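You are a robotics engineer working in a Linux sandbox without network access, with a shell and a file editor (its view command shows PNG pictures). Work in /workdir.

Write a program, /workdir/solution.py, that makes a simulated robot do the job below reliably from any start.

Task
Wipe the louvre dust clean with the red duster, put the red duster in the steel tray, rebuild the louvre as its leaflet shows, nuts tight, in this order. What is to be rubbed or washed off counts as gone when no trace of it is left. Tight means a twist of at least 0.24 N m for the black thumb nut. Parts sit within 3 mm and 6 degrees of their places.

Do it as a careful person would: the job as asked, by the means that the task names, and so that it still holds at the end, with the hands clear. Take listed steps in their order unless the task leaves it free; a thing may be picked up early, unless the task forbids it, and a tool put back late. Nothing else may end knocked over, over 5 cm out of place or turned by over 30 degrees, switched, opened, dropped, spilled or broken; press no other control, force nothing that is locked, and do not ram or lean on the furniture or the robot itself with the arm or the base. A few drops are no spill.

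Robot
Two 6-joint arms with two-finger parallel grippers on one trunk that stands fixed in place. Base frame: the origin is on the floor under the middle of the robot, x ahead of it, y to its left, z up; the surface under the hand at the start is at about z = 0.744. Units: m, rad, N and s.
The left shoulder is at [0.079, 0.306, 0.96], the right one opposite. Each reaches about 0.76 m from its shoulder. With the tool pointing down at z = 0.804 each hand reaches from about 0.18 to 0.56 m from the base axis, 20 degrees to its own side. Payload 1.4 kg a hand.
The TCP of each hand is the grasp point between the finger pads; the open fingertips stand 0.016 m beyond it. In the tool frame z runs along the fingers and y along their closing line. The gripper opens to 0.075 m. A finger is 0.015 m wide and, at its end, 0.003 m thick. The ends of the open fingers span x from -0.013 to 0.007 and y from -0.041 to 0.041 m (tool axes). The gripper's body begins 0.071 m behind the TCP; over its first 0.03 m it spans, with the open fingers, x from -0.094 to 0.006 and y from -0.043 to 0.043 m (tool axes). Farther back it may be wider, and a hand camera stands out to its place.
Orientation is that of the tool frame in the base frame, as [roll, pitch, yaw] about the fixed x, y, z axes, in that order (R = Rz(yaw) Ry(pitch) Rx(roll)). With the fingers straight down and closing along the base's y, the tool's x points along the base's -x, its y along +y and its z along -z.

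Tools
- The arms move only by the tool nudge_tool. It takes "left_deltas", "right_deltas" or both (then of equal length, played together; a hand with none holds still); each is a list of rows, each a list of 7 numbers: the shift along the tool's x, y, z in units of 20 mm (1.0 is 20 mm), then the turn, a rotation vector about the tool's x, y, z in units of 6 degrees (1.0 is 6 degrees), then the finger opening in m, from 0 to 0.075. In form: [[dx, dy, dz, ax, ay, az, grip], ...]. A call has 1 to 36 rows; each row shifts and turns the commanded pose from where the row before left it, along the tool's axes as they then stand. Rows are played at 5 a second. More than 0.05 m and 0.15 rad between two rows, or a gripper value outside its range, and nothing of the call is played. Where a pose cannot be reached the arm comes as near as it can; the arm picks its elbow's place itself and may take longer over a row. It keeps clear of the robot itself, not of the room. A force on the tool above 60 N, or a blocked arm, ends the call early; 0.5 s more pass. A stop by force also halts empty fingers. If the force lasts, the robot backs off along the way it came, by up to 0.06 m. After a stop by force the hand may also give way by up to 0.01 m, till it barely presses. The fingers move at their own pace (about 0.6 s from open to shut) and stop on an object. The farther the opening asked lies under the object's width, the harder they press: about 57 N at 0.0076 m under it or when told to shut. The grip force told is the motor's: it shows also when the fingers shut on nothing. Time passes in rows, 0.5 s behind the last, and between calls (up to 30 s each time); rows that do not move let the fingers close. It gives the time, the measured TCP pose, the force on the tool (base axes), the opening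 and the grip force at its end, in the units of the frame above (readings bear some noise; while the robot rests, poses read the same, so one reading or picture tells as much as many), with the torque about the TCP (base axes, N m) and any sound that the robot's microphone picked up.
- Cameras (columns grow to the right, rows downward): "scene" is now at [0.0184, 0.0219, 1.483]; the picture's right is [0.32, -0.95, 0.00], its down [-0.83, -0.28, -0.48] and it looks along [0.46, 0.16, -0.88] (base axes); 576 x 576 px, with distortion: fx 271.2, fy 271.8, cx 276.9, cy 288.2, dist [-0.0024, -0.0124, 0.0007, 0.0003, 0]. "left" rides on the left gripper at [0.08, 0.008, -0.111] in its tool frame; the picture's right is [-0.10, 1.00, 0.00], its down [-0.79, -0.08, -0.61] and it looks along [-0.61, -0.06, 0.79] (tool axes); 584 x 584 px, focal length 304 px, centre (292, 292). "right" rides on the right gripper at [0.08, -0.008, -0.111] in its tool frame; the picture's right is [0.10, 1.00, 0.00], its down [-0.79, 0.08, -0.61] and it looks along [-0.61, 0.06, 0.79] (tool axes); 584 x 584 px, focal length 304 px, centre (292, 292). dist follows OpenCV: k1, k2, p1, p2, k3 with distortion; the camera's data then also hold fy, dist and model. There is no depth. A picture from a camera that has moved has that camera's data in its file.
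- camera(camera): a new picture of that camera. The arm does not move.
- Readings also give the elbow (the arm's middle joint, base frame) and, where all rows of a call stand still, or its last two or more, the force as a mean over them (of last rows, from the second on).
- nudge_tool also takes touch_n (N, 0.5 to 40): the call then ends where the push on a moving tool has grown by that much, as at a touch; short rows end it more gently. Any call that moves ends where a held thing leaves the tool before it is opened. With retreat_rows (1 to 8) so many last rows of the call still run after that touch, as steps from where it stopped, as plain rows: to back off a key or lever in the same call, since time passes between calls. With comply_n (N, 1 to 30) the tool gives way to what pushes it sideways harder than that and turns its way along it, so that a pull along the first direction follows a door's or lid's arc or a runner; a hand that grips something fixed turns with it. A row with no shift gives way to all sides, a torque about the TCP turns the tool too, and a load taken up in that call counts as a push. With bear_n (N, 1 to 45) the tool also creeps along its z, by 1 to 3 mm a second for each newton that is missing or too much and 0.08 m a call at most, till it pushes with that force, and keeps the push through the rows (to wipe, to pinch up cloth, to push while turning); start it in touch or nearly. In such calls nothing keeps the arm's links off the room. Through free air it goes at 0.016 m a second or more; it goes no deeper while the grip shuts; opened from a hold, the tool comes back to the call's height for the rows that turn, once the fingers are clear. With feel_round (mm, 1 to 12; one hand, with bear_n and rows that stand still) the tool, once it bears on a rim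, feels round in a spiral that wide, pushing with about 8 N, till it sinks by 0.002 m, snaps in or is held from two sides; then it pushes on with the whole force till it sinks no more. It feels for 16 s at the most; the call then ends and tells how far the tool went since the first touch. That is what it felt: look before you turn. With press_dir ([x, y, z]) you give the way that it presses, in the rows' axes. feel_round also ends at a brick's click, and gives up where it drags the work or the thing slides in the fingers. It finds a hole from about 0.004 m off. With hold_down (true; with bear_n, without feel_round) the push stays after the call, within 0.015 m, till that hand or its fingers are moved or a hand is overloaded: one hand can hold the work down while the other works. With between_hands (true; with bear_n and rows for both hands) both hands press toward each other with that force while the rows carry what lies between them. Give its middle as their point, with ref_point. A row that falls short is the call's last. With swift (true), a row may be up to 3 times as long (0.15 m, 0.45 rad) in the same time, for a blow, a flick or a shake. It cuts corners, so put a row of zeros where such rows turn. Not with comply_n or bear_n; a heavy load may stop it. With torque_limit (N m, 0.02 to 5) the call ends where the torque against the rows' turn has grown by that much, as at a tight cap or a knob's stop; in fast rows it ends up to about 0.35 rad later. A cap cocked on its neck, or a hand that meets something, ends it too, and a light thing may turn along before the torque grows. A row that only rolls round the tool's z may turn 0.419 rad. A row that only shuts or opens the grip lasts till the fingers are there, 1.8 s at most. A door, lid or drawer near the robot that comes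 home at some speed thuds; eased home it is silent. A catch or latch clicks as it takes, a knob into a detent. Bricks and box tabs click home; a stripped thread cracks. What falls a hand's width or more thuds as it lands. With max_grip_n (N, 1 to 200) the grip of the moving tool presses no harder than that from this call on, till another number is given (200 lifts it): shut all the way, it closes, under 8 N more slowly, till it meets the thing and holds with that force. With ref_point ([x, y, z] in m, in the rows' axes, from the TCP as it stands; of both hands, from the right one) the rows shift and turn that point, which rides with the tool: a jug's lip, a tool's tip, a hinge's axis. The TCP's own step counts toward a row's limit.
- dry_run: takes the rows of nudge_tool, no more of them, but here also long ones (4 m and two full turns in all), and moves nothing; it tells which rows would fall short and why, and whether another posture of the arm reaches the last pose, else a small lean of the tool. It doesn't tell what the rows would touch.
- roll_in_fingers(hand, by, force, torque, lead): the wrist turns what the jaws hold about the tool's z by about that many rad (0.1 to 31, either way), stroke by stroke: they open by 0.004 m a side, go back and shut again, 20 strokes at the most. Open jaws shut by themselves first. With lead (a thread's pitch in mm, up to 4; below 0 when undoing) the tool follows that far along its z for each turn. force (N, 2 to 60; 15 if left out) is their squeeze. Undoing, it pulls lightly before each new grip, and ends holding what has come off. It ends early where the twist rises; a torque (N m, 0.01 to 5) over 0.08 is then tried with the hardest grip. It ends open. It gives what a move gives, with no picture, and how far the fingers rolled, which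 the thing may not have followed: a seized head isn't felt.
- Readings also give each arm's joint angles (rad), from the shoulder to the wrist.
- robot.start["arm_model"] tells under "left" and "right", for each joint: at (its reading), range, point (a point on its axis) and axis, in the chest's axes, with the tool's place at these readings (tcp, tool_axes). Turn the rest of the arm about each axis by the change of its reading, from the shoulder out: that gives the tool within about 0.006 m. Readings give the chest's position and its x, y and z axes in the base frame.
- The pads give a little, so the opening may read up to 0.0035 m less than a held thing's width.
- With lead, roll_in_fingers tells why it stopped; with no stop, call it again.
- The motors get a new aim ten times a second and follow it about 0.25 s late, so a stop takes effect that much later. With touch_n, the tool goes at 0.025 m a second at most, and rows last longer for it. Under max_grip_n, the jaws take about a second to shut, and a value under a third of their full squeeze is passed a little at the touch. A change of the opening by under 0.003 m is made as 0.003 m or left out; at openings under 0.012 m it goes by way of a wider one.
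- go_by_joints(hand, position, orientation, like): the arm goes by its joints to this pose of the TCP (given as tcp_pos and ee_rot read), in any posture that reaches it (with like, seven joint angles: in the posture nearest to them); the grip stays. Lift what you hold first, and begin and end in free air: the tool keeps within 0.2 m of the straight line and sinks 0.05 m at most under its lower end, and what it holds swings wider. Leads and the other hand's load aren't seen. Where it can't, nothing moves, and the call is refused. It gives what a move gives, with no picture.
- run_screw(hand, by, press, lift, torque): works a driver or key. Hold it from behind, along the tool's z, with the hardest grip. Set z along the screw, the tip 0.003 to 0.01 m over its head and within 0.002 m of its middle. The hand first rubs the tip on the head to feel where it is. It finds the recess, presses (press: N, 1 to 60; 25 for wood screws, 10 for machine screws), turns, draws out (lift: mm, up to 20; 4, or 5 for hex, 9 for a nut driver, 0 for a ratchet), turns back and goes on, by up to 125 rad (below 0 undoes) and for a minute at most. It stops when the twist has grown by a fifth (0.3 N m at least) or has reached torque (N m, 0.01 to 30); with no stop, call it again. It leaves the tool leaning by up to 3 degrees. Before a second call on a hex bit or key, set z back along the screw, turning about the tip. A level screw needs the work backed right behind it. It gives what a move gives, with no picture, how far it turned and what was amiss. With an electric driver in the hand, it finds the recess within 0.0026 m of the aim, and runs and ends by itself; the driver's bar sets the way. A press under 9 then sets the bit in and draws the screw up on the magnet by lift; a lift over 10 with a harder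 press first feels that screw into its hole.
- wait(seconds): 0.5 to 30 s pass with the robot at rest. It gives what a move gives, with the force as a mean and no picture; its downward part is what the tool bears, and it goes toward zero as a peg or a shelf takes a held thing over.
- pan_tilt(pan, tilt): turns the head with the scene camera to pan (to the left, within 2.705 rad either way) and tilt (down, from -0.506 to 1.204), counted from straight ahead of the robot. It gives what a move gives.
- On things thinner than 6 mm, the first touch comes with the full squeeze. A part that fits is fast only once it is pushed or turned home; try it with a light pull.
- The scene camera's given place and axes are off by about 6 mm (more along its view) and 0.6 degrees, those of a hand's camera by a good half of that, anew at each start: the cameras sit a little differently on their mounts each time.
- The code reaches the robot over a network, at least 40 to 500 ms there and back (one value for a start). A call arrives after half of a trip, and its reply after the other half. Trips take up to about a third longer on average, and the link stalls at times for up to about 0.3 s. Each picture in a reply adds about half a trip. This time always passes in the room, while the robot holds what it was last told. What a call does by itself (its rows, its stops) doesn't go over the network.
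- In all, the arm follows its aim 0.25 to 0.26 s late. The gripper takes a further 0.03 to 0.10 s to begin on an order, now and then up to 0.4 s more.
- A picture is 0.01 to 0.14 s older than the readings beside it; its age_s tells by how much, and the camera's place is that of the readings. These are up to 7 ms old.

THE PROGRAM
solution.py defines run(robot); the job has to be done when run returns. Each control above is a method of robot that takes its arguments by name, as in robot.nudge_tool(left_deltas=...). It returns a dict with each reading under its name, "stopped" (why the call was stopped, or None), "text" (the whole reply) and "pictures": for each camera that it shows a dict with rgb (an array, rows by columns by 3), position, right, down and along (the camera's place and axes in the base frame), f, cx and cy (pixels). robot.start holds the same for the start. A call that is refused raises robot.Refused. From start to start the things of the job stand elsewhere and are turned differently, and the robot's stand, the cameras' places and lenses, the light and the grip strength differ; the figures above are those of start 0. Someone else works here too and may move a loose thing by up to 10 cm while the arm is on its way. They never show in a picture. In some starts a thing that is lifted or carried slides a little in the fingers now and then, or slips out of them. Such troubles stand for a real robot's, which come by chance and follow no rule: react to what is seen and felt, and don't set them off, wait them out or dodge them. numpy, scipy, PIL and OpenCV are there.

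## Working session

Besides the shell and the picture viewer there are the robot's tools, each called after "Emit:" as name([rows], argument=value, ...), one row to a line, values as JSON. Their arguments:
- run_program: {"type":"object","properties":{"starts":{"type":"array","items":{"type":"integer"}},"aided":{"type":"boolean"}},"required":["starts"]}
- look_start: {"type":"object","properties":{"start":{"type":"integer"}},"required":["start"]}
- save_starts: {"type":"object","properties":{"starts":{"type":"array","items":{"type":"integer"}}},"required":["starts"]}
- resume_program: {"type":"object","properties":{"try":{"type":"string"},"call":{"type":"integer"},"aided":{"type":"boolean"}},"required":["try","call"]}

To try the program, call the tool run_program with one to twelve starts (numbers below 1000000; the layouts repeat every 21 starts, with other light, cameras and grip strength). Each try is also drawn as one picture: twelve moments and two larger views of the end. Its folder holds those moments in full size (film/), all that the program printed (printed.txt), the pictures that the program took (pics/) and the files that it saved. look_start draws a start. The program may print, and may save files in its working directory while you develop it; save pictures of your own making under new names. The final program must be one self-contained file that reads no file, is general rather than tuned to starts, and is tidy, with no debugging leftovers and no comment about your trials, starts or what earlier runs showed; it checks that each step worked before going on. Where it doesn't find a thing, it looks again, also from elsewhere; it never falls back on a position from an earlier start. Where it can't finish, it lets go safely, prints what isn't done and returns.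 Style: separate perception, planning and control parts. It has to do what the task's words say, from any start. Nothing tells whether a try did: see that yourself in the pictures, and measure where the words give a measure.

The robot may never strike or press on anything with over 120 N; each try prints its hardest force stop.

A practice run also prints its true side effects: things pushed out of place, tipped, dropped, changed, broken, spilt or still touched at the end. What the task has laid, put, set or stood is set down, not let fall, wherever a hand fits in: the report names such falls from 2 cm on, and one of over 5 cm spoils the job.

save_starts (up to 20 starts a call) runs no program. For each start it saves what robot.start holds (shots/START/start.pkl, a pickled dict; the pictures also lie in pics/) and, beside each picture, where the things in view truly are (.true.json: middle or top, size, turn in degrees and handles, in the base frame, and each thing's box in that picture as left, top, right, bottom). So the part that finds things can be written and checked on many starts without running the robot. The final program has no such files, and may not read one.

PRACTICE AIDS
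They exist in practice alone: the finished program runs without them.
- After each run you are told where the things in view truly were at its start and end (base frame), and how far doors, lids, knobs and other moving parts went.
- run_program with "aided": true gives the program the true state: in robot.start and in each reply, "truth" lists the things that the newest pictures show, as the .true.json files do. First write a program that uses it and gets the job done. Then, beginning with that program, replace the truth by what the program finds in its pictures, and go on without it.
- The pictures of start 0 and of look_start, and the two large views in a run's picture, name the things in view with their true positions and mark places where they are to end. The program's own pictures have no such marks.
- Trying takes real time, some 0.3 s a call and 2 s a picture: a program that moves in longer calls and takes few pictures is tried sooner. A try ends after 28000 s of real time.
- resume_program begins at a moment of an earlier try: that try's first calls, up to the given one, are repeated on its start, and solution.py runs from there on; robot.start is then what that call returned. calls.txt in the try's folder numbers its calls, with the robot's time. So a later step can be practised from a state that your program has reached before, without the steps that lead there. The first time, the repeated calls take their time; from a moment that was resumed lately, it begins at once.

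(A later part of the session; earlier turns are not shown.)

View /workdir/v/a.png

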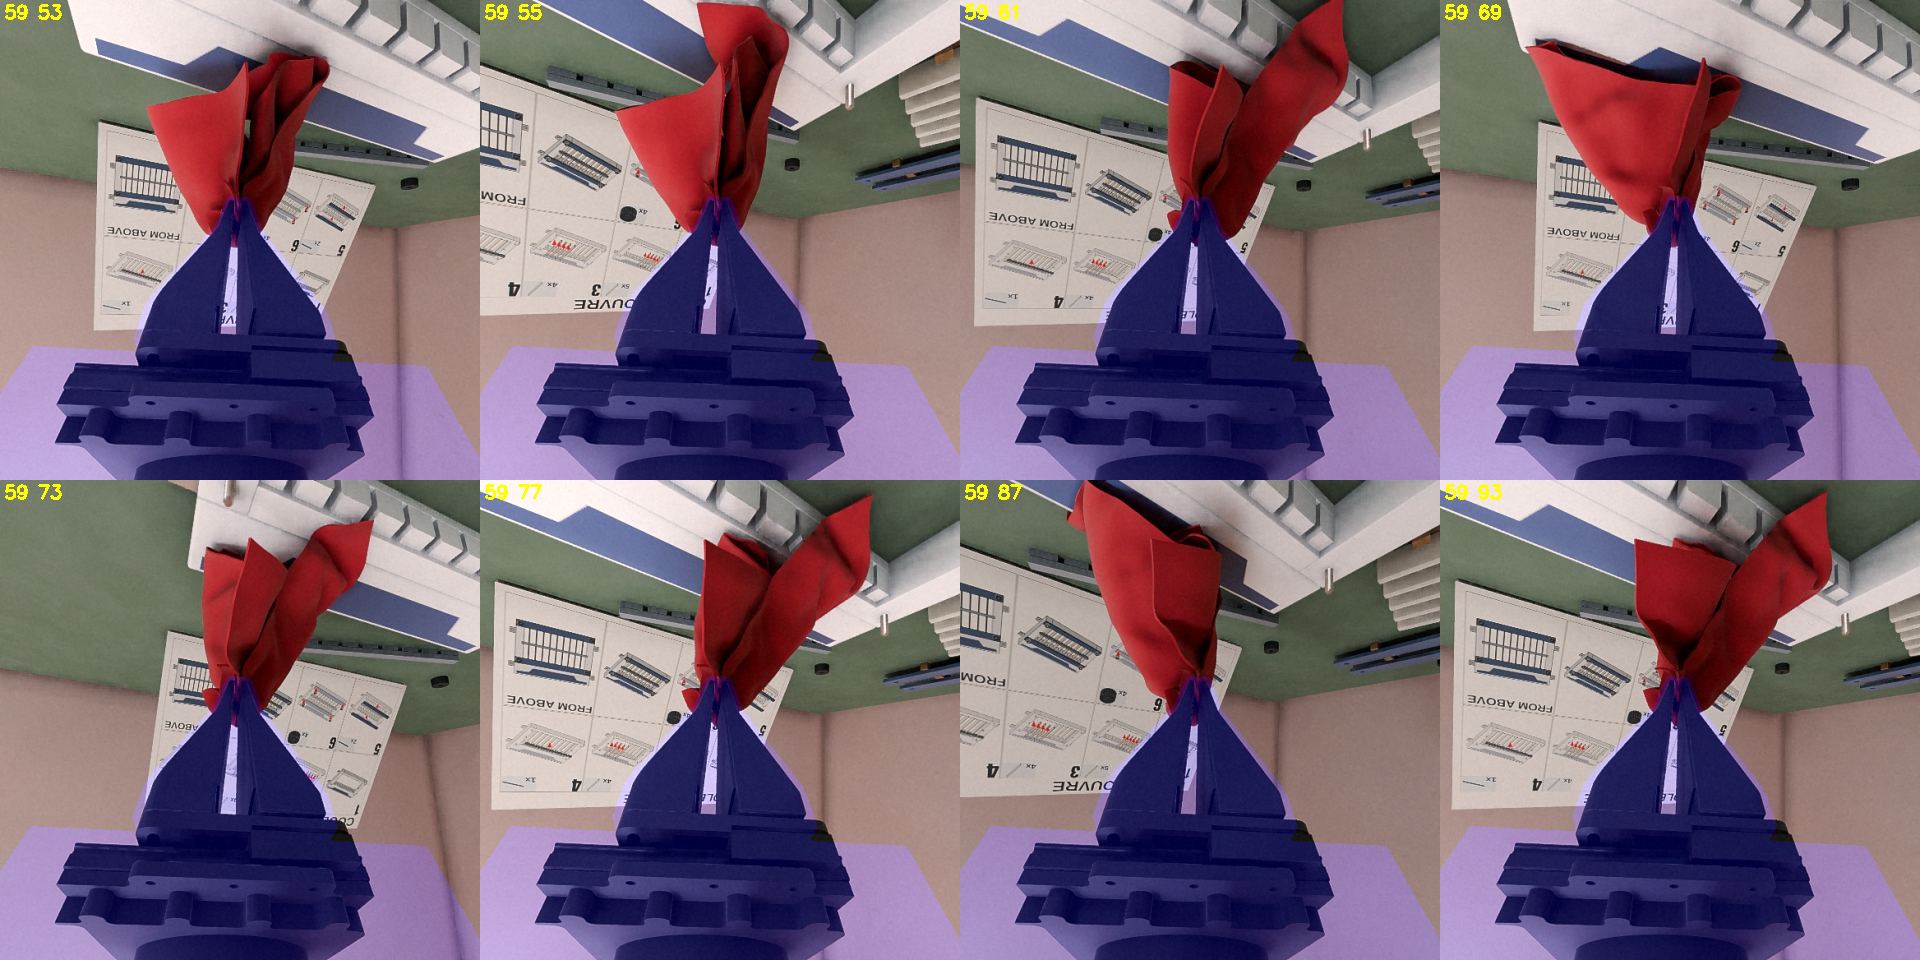

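```bash
cd /workdir/dev && cat dv.py | head -60; sed -n '/^def hue_of/,/^$/p' ../src/*.py; sed -n '/^class Picture/,/^class Fit:/p' ../src/30_pictures.py | head -130
```

```text
import subprocess,sys,pickle,glob,json,time
subprocess.run([sys.executable,'/workdir/dev/build.py','lib'])
from lib import *
from snaps import sheet,load
np.set_printoptions(precision=2,suppress=True,linewidth=200)
def shot(i):
    s=pickle.load(open(f'/workdir/shots/{i}/start.pkl','rb'));T={}
    for f in glob.glob(f'/workdir/shots/{i}/pics/*.true.json'):
        d=json.load(open(f))
        for t in (d if isinstance(d,list) else d.get('things',d)): T[(t['name'],tuple(t.get('centre') or t['top']))]=t
    s['truth']=list(T.values());return s
def true_frame(truth):
    d=[t for t in truth if t['name']=='louvre dust']
    if not d: return None
    d=d[0];return flat_pose(*d['centre'],wrap((d['yaw']+90)*DEG,np.pi))@pose([-0.135,0,-0.0005])
def dots(img,pic,points,col=(255,0,0),sc=1,r=12):
    for u,v in pic.project(points):
        if abs(u)<2000 and abs(v)<2000: cv2.circle(img,(int(((u+.5)*sc-.5)*16),int(((v+.5)*sc-.5)*16)),r,col,-1,cv2.LINE_AA,4)
    return img
def canvas(pic,sc=1,blind=False):
    o=np.clip(pic.raw,0,255)
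    if blind: o=o+(pic.blind[...,None]>0)*np.array([0,0,60])
    return cv2.resize(np.clip(o,0,255).astype(np.uint8),None,fx=sc,fy=sc,interpolation=cv2.INTER_CUBIC)
def show_fit(img,f,col=(255,0,0),sc=1):
    P=apply(f.pivot,f.points);return dots(img,f.picture,P[f.picture.shows(P)],col,sc)
from PIL import Image
def rawpic(run,n):
    d=json.load(open(f'/workdir/runs/{run}/pics/{n}.json'));d['rgb']=np.array(Image.open(f'/workdir/runs/{run}/pics/{n}.png').convert('RGB'));return d
rd=lambda r,h:pose(r[h+'_tcp_pos'],Rotation.from_euler('xyz',r[h+'_ee_rot']).as_matrix())
def wires(img,pic,lines,col=(255,0,0),sc=1):
    for L in lines: cv2.polylines(img,[(((pic.project(np.array(L))+.5)*sc-.5)*16).astype(np.int32)],False,col,1,cv2.LINE_AA,4)
    return img
def boxlines(b):
    c=b.corners();return [c[[i,j]] for i in range(8) for j in range(i+1,8) if bin(i^j).count('1')==1]
def rundir(run): return glob.glob(f'/workdir/runs/{run}')[0].split('/')[-1]
def data(run):
    d=pickle.load(open(f'/workdir/runs/{rundir(run)}/data.pkl','rb'))
    fs=[f.split('/')[-1][:-4] for f in glob.glob(f'/workdir/runs/{rundir(run)}/pics/*.png')];fs=sorted((f for f in fs if int(f.split('_')[0])),key=lambda f:int(f.split('_')[0]))
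    live=[r for r in d['pics'] if r['n']]
    fs=fs[-len(live):]
    for r,f in zip(live,fs): r['file']=f
    d['pics']=[r for r in live if 'file' in r];return d
def getpic(run,rec):
    p=Picture(rawpic(rundir(run),rec['file']));p.camera=rec['camera'];p.blind=np.unpackbits(rec['blind'])[:np.prod(rec['shape'])].reshape(rec['shape']);p.balance(rec['white']);return p
def label(o,t): cv2.putText(o,str(t),(4,18),0,0.6,(255,255,0),2);return o
def state(run,n):
    import lib
    class U(pickle.Unpickler):
        def persistent_load(s,k): return None if k=='ROBOT' else eval(k,vars(lib))
    return U(open(f'/workdir/runs/{rundir(run)}/state{n}.pkl','rb')).load()[0]
PARTS={p.name:p for p in (VANE,BAR,STRIP,NUT,TRAY,DUSTER)}
def room_at(d,r):
    room=Room(d['base']);room.table=d['table']
    for m,h in d['leaflet']: b=Box(m,2*h);b.middle=m;room.leaflet.append(b)
    for n,T,f in r['things']:
        t=Thing(PARTS[n],T,f);room.things.append(t)
    return room
exec(open('/workdir/dev/compat.py').read())
def hue_of(picture):
    return np.dstack([picture.tone("green over red"), picture.tone("blue over green")])

class Picture:
    """A picture without distortion, its camera's pose, and the pixels that the robot itself covers."""

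    def __init__(self, data):
        self.focal = np.array([data["f"], data.get("fy", data["f"])])
        self.centre = np.array([data["cx"], data["cy"]]) - 0.5
        self.raw = np.asarray(data["rgb"], np.float32)
        self.blind = np.zeros(self.raw.shape[:2], np.uint8)
        if data.get("dist") is not None:
            lens = np.array([[self.focal[0], 0, self.centre[0]], [0, self.focal[1], self.centre[1]], [0, 0, 1]])
            self.raw = cv2.undistort(self.raw, lens, np.asarray(data["dist"], float))
            self.blind[self.raw.max(2) == 0] = 1
        axes = Rotation.from_matrix(np.c_[data["right"], data["down"], data["along"]]).as_matrix()
        self.told = self.camera = pose(data["position"], axes)
        self.balance(np.ones(3))

    def balance(self, white):
        self.rgb = cv2.GaussianBlur(self.raw * (white.mean() / white).astype(np.float32), (0, 0), 0.6)
        self.tones = {}

    def tone(self, name):
        if name not in self.tones:
            self.tones.update({name: TONES[name](*cv2.split(self.rgb))} if name in TONES else colours_of(self))
        return self.tones[name]

    def agreement(self, pixels, normals, tones, blur):
        """From 0 to 1, how well one of the blurred tones rises along the normals at these pixels."""
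        blur, agreement = round(float(np.clip(blur, 1.2, 2.5)), 1), 0
        for tone in tones:
            if (tone, blur) not in self.tones:
                slope = np.dstack(np.gradient(cv2.GaussianBlur(self.tone(tone), (0, 0), blur))[::-1])
                self.tones[tone, blur] = slope / np.sqrt((slope ** 2).sum(2, keepdims=True) + 9)
            agreement = np.maximum(agreement, (self.read(self.tones[tone, blur] * (self.blind == 0)[..., None], pixels) * normals).sum(-1))
        return agreement

    def share_of(self, colour, points):
        """How much of a colour there is at those of the points that show; None if few of them do."""
        seen = self.shows(points)
        return self.read(self.tone(colour), self.project(points[seen])).mean() if seen.mean() > 0.3 else None

    @property
    def eye(self):
        return place_of(self.camera)

    def in_camera(self, points):
        return (points - self.eye) @ self.camera[:3, :3]

    def project(self, points):
        local = self.in_camera(points)
        return local[..., :2] / np.maximum(local[..., 2:], 1e-3) * self.focal + self.centre

    def on_levels(self, pixel, heights):
        ray = self.camera[:3, :3] @ np.r_[(pixel - self.centre) / self.focal, 1]
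        return self.eye + np.outer((heights - self.eye[2]) / min(ray[2], -1e-3), ray)

    def normals(self, points, tangents):
        way = self.project(points + tangents * 1e-4) - self.project(points)
        return way[..., ::-1] * [1, -1] / (norm(way)[..., None] + 1e-12)

    @staticmethod
    def read(image, pixels, outside=0):
        flat = np.clip(pixels, -9, 9999).astype(np.float32).reshape(len(pixels), -1, 2)
        values = [cv2.remap(image, rows, None, cv2.INTER_LINEAR, borderValue=outside) for rows in np.array_split(flat, len(flat) // 30000 + 1)]
        return np.concatenate(values).reshape(pixels.shape[:-1] + image.shape[2:])

    def cover(self, blocks, margin):
        """Marks the pixels behind convex blocks, each given by its corners."""
        for corners in blocks:
            depths = self.in_camera(corners)[:, 2] - 0.015
            ahead, behind = grid(np.flatnonzero(depths > 0), np.flatnonzero(depths <= 0))
            cuts = corners[ahead] + (corners[behind] - corners[ahead]) * (depths[ahead] / (depths[ahead] - depths[behind]))[:, None]
            corners = np.vstack([corners[depths > 0], cuts])
            if len(corners) > 2:
                hull = cv2.convexHull(np.clip(self.project(corners), -30000, 30000).astype(np.int32))
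                cv2.fillConvexPoly(self.blind, hull, 1)
                cv2.polylines(self.blind, [hull], True, 1, 2 * margin + 1)

    def without(self, boxes, margin=1):
        """The same picture with these blocks blanked out."""
        other = copy.copy(self)
        other.blind = self.blind.copy()
        other.cover([np.maximum(box.corners(), (-9, -9, TABLE)) for box in boxes], margin)
        return other

    def shows(self, points, screens=()):
        pixels = self.project(points).reshape(-1, 2)
        inside = ((pixels > 3) & (pixels < np.array(self.blind.shape[::-1]) - 4)).all(-1)
        columns, rows = np.where(inside[:, None], pixels + 0.5, 0).astype(int).T
        seen = (inside & (self.blind[rows, columns] == 0)).reshape(points.shape[:-1])
        seen &= self.in_camera(points)[..., 2] > 0.02
        for box in screens:
            seen &= ~box.hides(points, self.eye)
        return seen


def lightness(r, g, b):
    return 0.4 * r + 0.4 * g + 0.2 * b


TONES = {
    "light": lightness,
    "dark": lambda r, g, b: -16 * np.sqrt(g + 1),
    "bluish": lambda r, g, b: 32 * (np.sqrt(b + 1) - np.sqrt((r + g) / 2 + 1)),
    "yellow": lambda r, g, b: 1.5 * ((r + g) / 2 - b),
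    "not green": lambda r, g, b: 40 * (np.sqrt((r + b) / 2 + 1) - np.sqrt(g + 1)),
    "green over red": lambda r, g, b: np.log((g + 6) / (r + 6)),
    "blue over green": lambda r, g, b: np.log((b + 6) / (g + 6)),
}


def soft(value, low, high):
    return np.clip((value - low) / (high - low), 0, 1)


def hue_of(picture):
    return np.dstack([picture.tone("green over red"), picture.tone("blue over green")])


def greenness(picture):
    """How much each pixel has of the hue that the table shows in this picture; grey and other hues have none."""
    hue, points = hue_of(picture), np.stack(grid(np.arange(-0.15, 0.28, 0.01), span(0.6, 0.01), [TABLE]), -1)
    samples = picture.read(hue, picture.project(points))[picture.shows(points, FRAME_BLOCKS)]
    samples = np.vstack([samples[(samples[:, 0] > 0.02) & (samples[:, 1] < 0.02)], np.tile((0.17, -0.17), (10, 1))])
    own = np.median(samples, 0).astype(np.float32)
    return (hue @ own - np.abs(hue[..., 0] * own[1] - hue[..., 1] * own[0])) / (own @ own)


def colours_of(picture):
    """How much each pixel looks like the table, or like one of the things on it."""
    green_red, blue_green, light = (picture.tone(name) for name in ("green over red", "blue over green", "light"))
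```

```bash
cd /workdir/dev && cat > t70.py <<'E'
from dv import *
import re,os
rows=[]
for d in sorted(glob.glob('/workdir/runs/0[34][1379]_start*')):
    run=d.split('/')[-1]
    if run[:3] not in('031','033','039','043','047'): continue
    L=open(d+'/log.txt').read()
    ns=[int(x) for x in re.findall(r'\[(\d+)\] dust [0-9]',L)];w=[int(x) for x in re.findall(r'\[(\d+)\] wiped',L)]
    if not w: continue
    D=data(run)
    for r in D['pics']:
        if r['cam']=='scene' or not(r['n'] in ns or r['n']<18): continue
        p=getpic(run,r);s,du=dust_in(p)
        if not s.any(): continue
        px=p.project(BAND);l=p.read(p.tone('light'),px);top=np.percentile(p.tone('light')[p.blind==0],95)
        tan=p.read(cv2.GaussianBlur(-hue_of(p).sum(2),(0,0),1.5),px)
        rows.append((run,r['n'],sum(x<r['n'] for x in w),s,du,l/top,tan))
pickle.dump(rows,open('/tmp/dust.pkl','wb'))
E
python t70.py; cat > t71.py <<'E'
import pickle,numpy as np
np.set_printoptions(precision=2,suppress=True,linewidth=200)
rows=pickle.load(open('/tmp/dust.pkl','rb'))
P=[0.1,1,5,25,50,75,95,99]
print('dust light',np.percentile(np.concatenate([l[d] for r,n,w,s,d,l,t in rows if not w]),P))
print('clean light',np.percentile(np.concatenate([l[s&~d] for r,n,w,s,d,l,t in rows if w]),P))
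print('dust tan',np.percentile(np.concatenate([t[d] for r,n,w,s,d,l,t in rows if not w]),P))
for r,n,w,s,d,l,t in rows:
    if w and d.sum()>5: print(r,n,w,s.mean().round(2),d.sum(),np.percentile(l[d],[5,50,95]),np.percentile(t[d],[5,50,95]),np.median(l[s&~d]).round(2))
cov={}
for r,n,w,s,d,l,t in rows:
    if w==1: cov[r]=cov.get(r,0)|s
print(np.sort([c.mean() for c in cov.values()]))
E
python t71.py
```

```text
dust light [0.19 0.24 0.32 0.48 0.57 0.64 0.72 0.76]
clean light [0.12 0.23 0.28 0.34 0.39 0.45 0.54 0.56]
dust tan [-0.12 -0.11 -0.09  0.01  0.11  0.19  0.31  0.4 ]
031_start100 31 1 0.66 144 [0.24 0.27 0.3 ] [-0.37 -0.27 -0.11] 0.37
031_start101 37 1 0.26 12 [0.23 0.23 0.24] [-0.2  -0.19 -0.16] 0.36
031_start34 31 1 0.29 62 [0.4  0.41 0.42] [-0.51 -0.5  -0.49] 0.38
031_start47 33 1 0.6 8 [0.22 0.22 0.23] [-0.26 -0.25 -0.25] 0.35
031_start49 52 1 0.73 10 [0.24 0.24 0.25] [-0.14 -0.13 -0.11] 0.39
031_start58 31 1 0.67 198 [0.22 0.25 0.28] [-0.11 -0.05  0.03] 0.34
033_start115 31 1 0.71 423 [0.15 0.2  0.24] [-0.13  0.01  0.06] 0.33
033_start115 35 1 0.52 397 [0.19 0.21 0.24] [-0.1   0.01  0.06] 0.3
033_start115 39 1 0.28 174 [0.19 0.2  0.22] [-0.11 -0.01  0.04] 0.51
033_start116 31 1 0.55 36 [0.27 0.28 0.29] [-0.2  -0.17 -0.15] 0.39
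033_start116 35 1 0.35 43 [0.28 0.3  0.31] [-0.19 -0.16 -0.13] 0.4
033_start116 39 1 0.42 12 [0.23 0.23 0.24] [-0.15 -0.14 -0.12] 0.52
033_start117 44 1 0.09 25 [0.15 0.17 0.19] [-0.12 -0.06  0.04] 0.22
033_start117 46 1 0.28 10 [0.12 0.13 0.14] [0.06 0.08 0.11] 0.38
033_start118 35 1 0.55 126 [0.3  0.31 0.32] [2.11 2.13 2.16] 0.37
033_start118 39 1 0.39 45 [0.3  0.31 0.31] [2.06 2.12 2.15] 0.42
033_start118 47 2 0.48 18 [0.31 0.31 0.31] [2.07 2.11 2.17] 0.36
033_start118 51 2 0.57 143 [0.3  0.31 0.32] [2.09 2.12 2.15] 0.38
033_start119 34 1 0.62 238 [0.22 0.24 0.27] [-0.32 -0.24 -0.17] 0.34
033_start119 38 1 0.65 273 [0.25 0.27 0.3 ] [-0.33 -0.24 -0.16] 0.35
033_start124 35 1 0.64 68 [0.21 0.26 0.28] [-0.12 -0.08  0.02] 0.31
033_start133 50 1 0.18 38 [0.87 0.9  0.93] [-0.13 -0.13 -0.11] 0.51
039_start112 52 1 0.21 41 [0.41 0.42 0.44] [-0.37 -0.33 -0.3 ] 0.37
039_start115 31 1 0.8 629 [0.08 0.2  0.25] [-0.14  0.01  0.13] 0.35
039_start115 33 1 0.34 88 [0.14 0.16 0.22] [-0.13  0.13  0.15] 0.51
039_start115 35 1 0.45 239 [0.19 0.22 0.25] [-0.11  0.01  0.09] 0.32
039_start115 39 1 0.39 114 [0.2  0.23 0.25] [-0.17 -0.15 -0.08] 0.5
039_start117 54 1 0.17 196 [0.03 0.14 0.18] [-0.11 -0.03  0.15] 0.21
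039_start118 31 1 0.2 7 [0.32 0.33 0.33] [2.16 2.17 2.18] 0.36
039_start118 35 1 0.44 78 [0.29 0.3  0.31] [2.12 2.2  2.22] 0.38
039_start134 31 1 0.6 255 [0.2  0.22 0.25] [-0.25 -0.14 -0.09] 0.32
039_start134 33 1 0.36 64 [0.18 0.19 0.23] [-0.24  2.47  2.62] 0.45
039_start134 35 1 0.45 255 [0.22 0.23 0.26] [-0.21 -0.09 -0.06] 0.33
039_start135 35 1 0.4 20 [0.54 0.86 1.  ] [-0.24 -0.12 -0.02] 0.4
039_start136 31 1 0.88 802 [0.06 0.18 0.24] [-0.09  0.06  0.17] 0.34
039_start136 33 1 0.32 212 [0.14 0.17 0.19] [0.07 0.13 0.17] 0.47
039_start136 35 1 0.5 285 [0.18 0.21 0.24] [-0.11 -0.    0.14] 0.31
039_start136 39 1 0.25 227 [0.06 0.2  0.22] [-0.11 -0.01  0.09] 0.27
039_start136 47 2 0.83 711 [0.09 0.19 0.24] [-0.1   0.09  0.18] 0.34
039_start136 49 2 0.41 292 [0.07 0.17 0.19] [0.03 0.12 0.16] 0.47
039_start136 51 2 0.44 214 [0.19 0.22 0.25] [-0.11 -0.04  0.1 ] 0.31
039_start137 35 1 0.58 142 [0.25 0.27 0.3 ] [-0.22 -0.18 -0.12] 0.35
039_start138 40 1 0.18 21 [0.23 0.26 0.28] [-0.11 -0.09 -0.06] 0.37
039_start138 42 1 0.73 11 [0.28 0.29 0.3 ] [-0.14 -0.14 -0.13] 0.53
039_start140 36 1 0.75 229 [0.18 0.22 0.24] [-0.24 -0.17 -0.12] 0.29
039_start140 38 1 0.64 30 [0.17 0.19 0.2 ] [-0.25 -0.19 -0.16] 0.45
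043_start142 31 1 0.82 66 [0.13 0.2  0.24] [-0.14 -0.1  -0.01] 0.29
043_start142 33 1 0.6 107 [0.12 0.17 0.21] [-0.15 -0.08  0.07] 0.43
043_start145 39 1 0.53 121 [0.23 0.26 0.27] [-0.16 -0.11 -0.01] 0.33
043_start147 31 1 0.58 108 [0.19 0.21 0.23] [-0.11 -0.06  0.  ] 0.32
043_start148 35 1 0.55 165 [0.24 0.26 0.29] [-0.22 -0.15 -0.07] 0.38
043_start150 31 1 0.72 55 [0.13 0.2  0.24] [-0.21 -0.19 -0.09] 0.32
043_start153 31 1 0.77 14 [0.27 0.3  0.32] [-0.3  -0.28 -0.23] 0.42
047_start152 35 1 0.61 26 [0.22 0.23 0.24] [-0.36 -0.34 -0.31] 0.34
047_start154 50 1 0.26 7 [0.27 0.27 0.29] [-0.3  -0.29 -0.28] 0.5
047_start155 31 1 0.61 246 [0.19 0.22 0.25] [-0.23 -0.11  0.08] 0.3
047_start155 33 1 0.7 28 [0.18 0.2  0.23] [-0.23 -0.11 -0.01] 0.46
047_start155 35 1 0.57 227 [0.2  0.24 0.27] [-0.23 -0.09  0.07] 0.33
047_start156 33 1 0.62 13 [0.2  0.21 0.22] [-0.37 -0.35 -0.31] 0.27
047_start156 37 1 0.22 23 [0.13 0.16 0.3 ] [-0.4  -0.37 -0.26] 0.28
047_start157 31 1 0.71 406 [0.08 0.18 0.23] [-0.11 -0.02  0.11] 0.33
047_start157 35 1 0.52 312 [0.18 0.21 0.24] [-0.11 -0.    0.13] 0.32
047_start157 39 1 0.27 172 [0.16 0.19 0.2 ] [-0.11 -0.05  0.04] 0.25
047_start158 35 1 0.67 17 [0.22 0.22 0.23] [-0.17 -0.16 -0.14] 0.3
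047_start159 53 1 0.08 33 [0.25 0.26 0.27] [-0.12 -0.11 -0.1 ] 0.3
047_start159 55 1 0.36 93 [0.28 0.3  0.33] [-0.28 -0.22 -0.15] 0.52
047_start159 69 2 0.06 21 [0.28 0.3  0.32] [-0.35 -0.31 -0.29] 0.3
047_start159 87 3 0.07 106 [0.2  0.22 0.24] [-0.11 -0.04  0.05] 0.57
047_start159 103 4 0.05 78 [0.21 0.23 0.24] [-0.1  -0.05  0.01] 0.57
047_start159 119 5 0.05 87 [0.2  0.23 0.25] [-0.1  -0.04  0.07] 0.57
047_start161 34 1 0.68 204 [0.2  0.21 0.23] [-0.15 -0.08 -0.02] 0.3
047_start161 38 1 0.69 257 [0.21 0.23 0.25] [-0.15 -0.07 -0.  ] 0.31
[0.7  0.73 0.74 0.85 0.86 0.86 0.88 0.89 0.9  0.9  0.93 0.93 0.93 0.93 0.94 0.95 0.97 0.97 0.98 0.99 0.99 1.   1.   1.   1.   1.   1.   1.   1.   1.   1.   1.   1.   1.   1.   1.   1.   1.   1.
 1.   1.   1.   1.   1.   1.   1.   1.   1.   1.   1.   1.   1.   1.   1.   1.   1.   1.   1.   1.   1.  ]
```

```bash
cd /workdir && sed -n '/^def colours_of/,/^def /p' src/30_pictures.py; cd dev; python t29.py 400 3 033_start118 35,51 039_start134 33
```

```text
def colours_of(picture):
    """How much each pixel looks like the table, or like one of the things on it."""
    green_red, blue_green, light = (picture.tone(name) for name in ("green over red", "blue over green", "light"))
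    green = greenness(picture)
    table = soft(green, 0.22, 0.55)
    bare = (table > 0.9) & (picture.blind == 0)
    usual = np.percentile(light[bare], 60) if bare.sum() > 500 else 100
    weights = (bare & (light > 0.5 * usual))[::4, ::4]
    total, count = (ndimage.gaussian_filter(image * weights, 10) for image in (light[::4, ::4], np.float32(1)))
    light = light / cv2.resize(((total + 0.02 * usual) / (count + 0.02)).astype(np.float32), light.shape[::-1])
    red = soft(-green_red, 0.45, 0.7) * soft(blue_green, -0.42, -0.3)
    blue = soft(blue_green, 0.07, 0.17) * soft(green_red, -0.15, -0.05)
    wood = soft(-blue_green, 0.22, 0.32) * soft(-green_red, 0.08, 0.18)
    plain = (1 - table) * soft(-np.hypot(green_red, blue_green), -0.3, -0.2)
    steel = (1 - table) * (1 - red) * (1 - blue)
    black = soft(-light - 0.25 * table, -0.85, -0.55) * (1 - red) * (1 - 0.6 * blue) * (1 - 0.6 * wood)
    gleaming = 0.7 * (1 - table) * soft(-np.hypot(green_red, blue_green), -0.14, -0.09) * soft(-light, -1.25, -1.0)
    return {"table": table, "off table": -60 * soft(green, 0, 0.55), "red": red, "blue": blue, "steel": steel,
            "beige": steel * (1 - wood) * soft(light, 0.7, 2.0), "black": np.maximum(black, gleaming),
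            "grey": plain * soft(light, 0.35, 0.6) * soft(green_red, -0.12, -0.05)}


class Fit:
    """A shape laid onto the edges in a picture.

    The shape may move about a pivot, by as much as the covariance of such motions allows.
    """

    TRIALS = np.random.default_rng(0).normal(size=(24000, 6)).clip(-2.2, 2.2) * 1.2
    WEAKEST_EDGE = 4

    def __init__(self, picture, shape, place, covariance, pivot=None, screens=(), tones=None):
        self.picture, self.covariance, self.tones = picture, covariance, tones or shape.tones
        self.start = place if pivot is None else pivot
        self.in_pivot = inv(self.start) @ place
        points, tangents = shape.outline(apply(inv(place), [picture.eye])[0])
        free = ~np.any([np.zeros(len(points), bool)] + [box.hides(apply(place, points), picture.eye) for box in screens], 0)
        self.points, self.tangents = apply(self.in_pivot, points[free]), tangents[free] @ self.in_pivot[:3, :3].T
        self.total, self.pivot = len(points), self.start
        self.matched = self.seen = 0
        self.information = np.zeros((6, 6))
        if picture.shows(apply(self.start, self.points)).sum() >= 6:
            self.search()

    @property
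    def place(self):
        return self.pivot @ self.in_pivot

    @property
    def share(self):
        return self.matched / max(self.seen, 1)

    @property
    def motion(self):
        return untwist(inv(self.start) @ self.pivot)

    def slopes(self, pivot, normals):
        """How far each point moves across its edge, in pixels, for each small motion of the pivot."""
        local = self.picture.in_camera(apply(pivot, self.points))
        scaled = normals * self.picture.focal / np.maximum(local[:, 2:], 1e-3)
        pull = np.c_[scaled, -(scaled * local[:, :2]).sum(1) / np.maximum(local[:, 2], 1e-3)]
        pull = pull @ self.picture.camera[:3, :3].T @ pivot[:3, :3]
        return np.c_[np.cross(self.points, pull), pull]

    def search(self):
        world = apply(self.start, self.points)
        shown = self.picture.shows(world)
        slopes = self.slopes(self.start, self.picture.normals(world, self.tangents @ self.start[:3, :3].T))[shown]
        doubt = np.sqrt(np.einsum("ni,ij,nj->n", slopes, self.covariance, slopes).mean())
        if doubt < 1.5:
            guesses, radii = [self.start], (4, 3, 2.5)
        else:
            guesses = [self.start] + self.guesses(doubt, slopes)
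            radii = (10, 7, 5, 3.5, 2.5, 2.5) if doubt > 10 else (5, 3.5, 2.5, 2.5)
        results = [self.refine(pivot, radii) for pivot in guesses]
        _, self.pivot, self.matched, self.seen, self.information = max(results, key=lambda result: result[0])

    def guesses(self, doubt, slopes):
        """The few motions, out of many tried, that lay the outline best onto the blurred picture."""
        picture = self.picture
        motions = self.TRIALS[:int(np.clip(150 * doubt ** 2, 1500, len(self.TRIALS)))]
        motions = motions @ np.linalg.cholesky(self.covariance).T
        world = apply(self.start, self.points)
        near = np.flatnonzero(np.abs(picture.project(world) - picture.centre).max(1) < picture.centre.max() + 2 * doubt)
        near = near[np.linspace(0, len(near) - 1, min(len(near), 130)).astype(int)]
        normals = picture.normals(world[near], self.tangents[near] @ self.start[:3, :3].T)
        pivots = self.start @ twist(motions)
        scores = (picture.agreement(picture.project(apply(pivots, self.points[near])), normals, self.tones, doubt / 5) ** 2).sum(1)
        metric, chosen = slopes.T @ slopes / len(slopes), []
        for _ in range(5):
            best = scores.argmax()
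            chosen.append(pivots[best])
            apart = motions - motions[best]
            scores[((apart @ metric) * apart).sum(1) < max(2.5, doubt / 3) ** 2] = -1
        return chosen

    def measure(self, pivot, radius):
        """The strongest rise of the tone near each point: where it is, its normal, and whether there is one."""
        picture = self.picture
        world = apply(pivot, self.points)
        pixels, normals = picture.project(world), picture.normals(world, self.tangents @ pivot[:3, :3].T)
        steps = np.arange(-radius - 1, radius + 1.01, 0.5)
        across = pixels[:, None] + normals[:, None] * steps[:, None]
        aside = (normals[:, ::-1] * [-1.5, 1.5])[:, None]
        profiles = np.array([sum(picture.read(picture.tone(tone), across + k * aside) for k in (-1, 0, 1)) / 3
                             for tone in self.tones])
        rise, steps = (profiles[..., 2:] - profiles[..., :-2]).max(0), steps[1:-1]
        peak = (rise * (1 - 0.4 * (steps / radius) ** 2))[:, 1:-1].argmax(1) + 1
        before, at, after = (rise[np.arange(len(peak)), peak + k] for k in (-1, 0, 1))
        offset = steps[peak] + np.clip(0.25 * (before - after) / np.minimum(before - 2 * at + after, -1e-6), -0.5, 0.5)
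        shown = picture.shows(world)
        return pixels + normals * offset[:, None], normals, shown & (at > self.WEAKEST_EDGE), shown

    def refine(self, pivot, radii):
        prior = np.linalg.inv(self.covariance)
        for radius in radii:
            edges, normals, found, shown = self.measure(pivot, radius)
            for _ in range(4):
                misses = ((self.picture.project(apply(pivot, self.points)) - edges) * normals).sum(1)
                slopes = self.slopes(pivot, normals)
                weights = found / (max(radius / 5, 0.45) ** 2 + misses ** 2) / 4
                information = slopes.T @ (slopes * weights[:, None])
                motion = untwist(inv(self.start) @ pivot)
                pivot = pivot @ twist(-np.linalg.solve(information + prior, slopes.T @ (weights * misses) + prior @ motion))
        matched = int((found & (np.abs(misses) < 1.1)).sum())
        merit = matched - 0.3 * (shown.sum() - matched) - 0.6 * motion @ prior @ motion
        return merit, pivot, matched, int(shown.sum()), information


def sharpness(picture, places, edges, tones):
```

View /workdir/v/a.png

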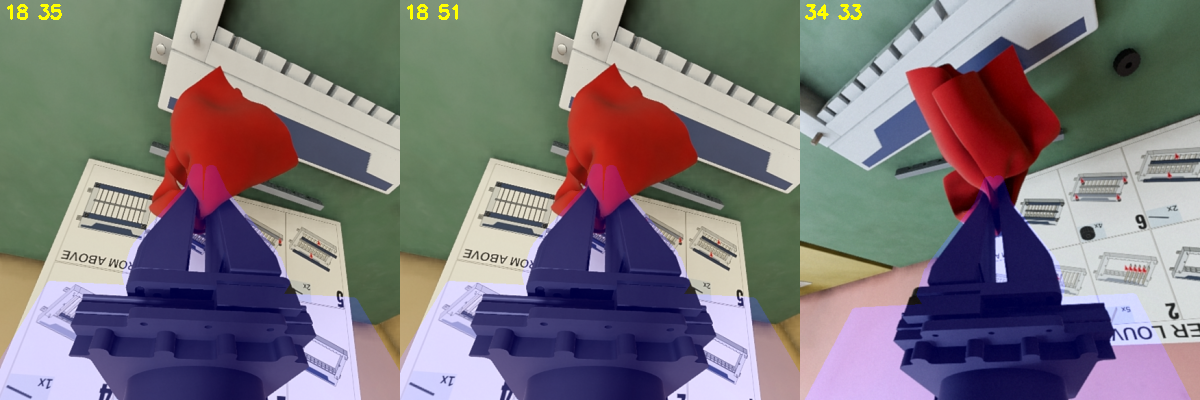

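```bash
cd /workdir && python - <<'E'
import sys;sys.path.insert(0,'dev')
from ed import *
sub('30',("red = soft(-green_red, 0.45, 0.7) * soft(blue_green, -0.42, -0.3)","red = np.maximum(soft(-green_red, 0.45, 0.7) * soft(blue_green, -0.42, -0.3), soft(-green_red, 1.0, 1.25))"))
sub('50',('''    """For each point of the blue band: whether it is seen steeply enough to judge it, and whether it is dusty."""''','''    """For each point of the blue band: whether it is seen steeply and lit well enough to judge it, and whether it is dusty."""'''),
('''    seen = picture.shows(BAND) & steep & (picture.read(near_duster, pixels) == 0)
''','''    light = picture.read(picture.tone("light"), pixels) / np.percentile(picture.tone("light"), 97)
    seen = picture.shows(BAND) & steep & (light > 0.22) & (picture.read(near_duster, pixels) == 0)
'''),
("return seen, seen & (tan > min(np.percentile(tan[seen], 40) + 0.2, -0.12))","return seen, seen & (light > 0.32) & (tan > np.clip(np.percentile(tan[seen], 40) + 0.2, -0.26, -0.12))"))
E
cd dev; python t70.py; python t71.py; head -30 t32.py t33.py | cut -c1-200
```

```text
dust light [0.32 0.34 0.38 0.49 0.58 0.65 0.72 0.76]
clean light [0.22 0.24 0.28 0.34 0.39 0.45 0.54 0.56]
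dust tan [-0.12 -0.11 -0.08  0.02  0.11  0.19  0.31  0.4 ]
033_start133 50 1 0.18 38 [0.87 0.9  0.93] [-0.13 -0.13 -0.11] 0.51
039_start135 35 1 0.4 20 [0.54 0.86 1.  ] [-0.24 -0.12 -0.02] 0.4
[0.7  0.72 0.73 0.85 0.86 0.86 0.88 0.89 0.9  0.9  0.93 0.93 0.93 0.93 0.94 0.95 0.96 0.97 0.98 0.99 0.99 0.99 0.99 0.99 1.   1.   1.   1.   1.   1.   1.   1.   1.   1.   1.   1.   1.   1.   1.
 1.   1.   1.   1.   1.   1.   1.   1.   1.   1.   1.   1.   1.   1.   1.   1.   1.   1.   1.   1.   1.  ]
==> t32.py <==
"""t32 tag parts [runs]: rerun searches on all stock pictures; hits / misses / extras against the room's lists -> /tmp/tag.pkl"""
from dv import *
import re,multiprocessing as mp
cv2.setNumThreads(1)
WANT=eval('['+sys.argv[2]+']')
def one(run):
    d=data(run);step='';jobs={};out=[]
    for l in open(f'/workdir/runs/{run}/log.txt'):
        m=re.match(r'\[(\d+)\] (.*)',l)
        if not m: continue
        if 'CHECKPOINT' in l: step=l
        if m[2].startswith('stock'):
            jobs[int(m[1])]=[TRAY,STRIP,VANE,BAR,NUT] if 'finding' in step else [TRAY] if 'tray' in step else [NUT] if 'nut' in step or 'opening' in step else [P for P in(VANE,BAR,STRIP) if P.name in 
    pics=d['pics']
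    for i,r in enumerate(pics):
        parts=[P for P in jobs.get(r['n'],[]) if P in WANT]
        if not parts: continue
        p=getpic(run,r);nxt=pics[min(i+1,len(pics)-1)]
        for P in parts:
            room=room_at(d,r if r['things'] else nxt)
            if not r['things']: room.things=[t for t in room.things if list(Job.STOCK).index(t.part)<list(Job.STOCK).index(P)]
            view=p.without(room.all_but(P))
            area=room.area_round(np.zeros(3),1) if len(jobs[r['n']])>1 or r['cam']=='scene' else room.area_round(place_of(r['tool']),0.13+P.size[0]/2)
            found=[place_of(t.place) for t in things_in(view,P,area)]
            ever=[place_of(T) for q in pics for n,T,f in q['things'] if n==P.name and not f]
            out.append((run,r['n'],r['cam'],P.name,found,[sum(norm(x-e)<0.012 for e in ever) for x in found]))
    return out
runs=[f.split('/')[-1] for f in sorted(glob.glob('/workdir/keep/'+(sys.argv[3] if len(sys.argv)>3 else '02[2-9]*'))) if '026_' not in f]
with mp.Pool(2) as pool: R=sum(pool.map(one,runs,1),[])
pickle.dump(R,open(f'/tmp/{sys.argv[1]}.pkl','wb'))

==> t33.py <==
"""t33 old new: differences"""
import pickle,sys,numpy as np,collections
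A,B=[{r[:4]:r[4:] for r in pickle.load(open(f'/tmp/{t}.pkl','rb'))} for t in sys.argv[1:3]]
C=collections.Counter();L=collections.defaultdict(list)
for k in B:
    if k not in A: continue
    kind=(k[3][-4:],'scene' if k[2]=='scene' else 'hand')
    for s,X,Y in(('-',A[k],B[k]),('+',B[k],A[k])):
        for x,n in zip(*X):
            if not any(np.linalg.norm(x-y)<0.015 for y in Y[0]): L[kind+(s,'known' if n>3 else 'odd')].append(f"{k[0][1:3]}_{k[0][9:]}:{k[1]}({x[0]*1000:.0f},{x[1]*1000:.0f})")
            elif s=='+': C[kind]+=1
print(dict(C))
for k in sorted(L): print(k,len(L[k]),*L[k][:0 if k[2:]==('+','known') else int(sys.argv[3]) if len(sys.argv)>3 else 10])
```

```bash
cd /workdir && python - <<'E'
import sys;sys.path.insert(0,'dev')
from ed import *
sub('50',("seen & (light > 0.32) &","seen & (light > 0.32) & (light < 0.8) &"))
E
cd dev; cat > t72.py <<'E'
from dv import *
out=[]
for d in sorted(glob.glob('/workdir/runs/0[34][1379]_start*')):
    run=d.split('/')[-1]
    if run[:3] not in('031','033','039','043','047'): continue
    D=data(run)
    for r in D['pics']:
        if r['n']>60: break
        p=getpic(run,r);gr,bg=p.tone('green over red'),p.tone('blue over green')
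        old=soft(-gr,.45,.7)*soft(bg,-.42,-.3)>.5;new=p.tone('red')>.5
        far=cv2.dilate(old.astype(np.uint8),np.ones((25,25)))==0
        out.append(((new&far&(p.blind==0)).sum(),(new&~old).sum(),old.sum(),run,r['n'],r['cam']))
for o in sorted(out)[-8:]: print(o)
print(sorted(o for o in out if o[-1]=='scene')[-3:],max(o[1] for o in out if o[-1]=='scene'))
E
python t72.py | sed 's/np.int64//g'
```

```text
((95), (2340), (24738), '031_start47', 35, 'left')
((105), (6020), (23654), '033_start118', 47, 'right')
((160), (4157), (16922), '039_start118', 18, 'right')
((242), (4333), (22477), '031_start47', 39, 'left')
((334), (3330), (20864), '031_start47', 41, 'left')
((336), (6259), (33782), '033_start127', 21, 'left')
((619), (6272), (21287), '033_start118', 51, 'right')
((660), (5960), (21473), '033_start118', 35, 'right')
[((0), (223), (1075), '033_start124', 46, 'scene'), ((0), (360), (815), '033_start124', 4, 'scene'), ((0), (408), (769), '033_start124', 5, 'scene')] 408
```

```bash
cd /workdir && python dev/build.py log.py job.py && python -c "import ast;ast.parse(open('solution.py').read())"; df -h /workdir | tail -1
```

```text
/dev/vda        252G   21G   61G  25% /
```

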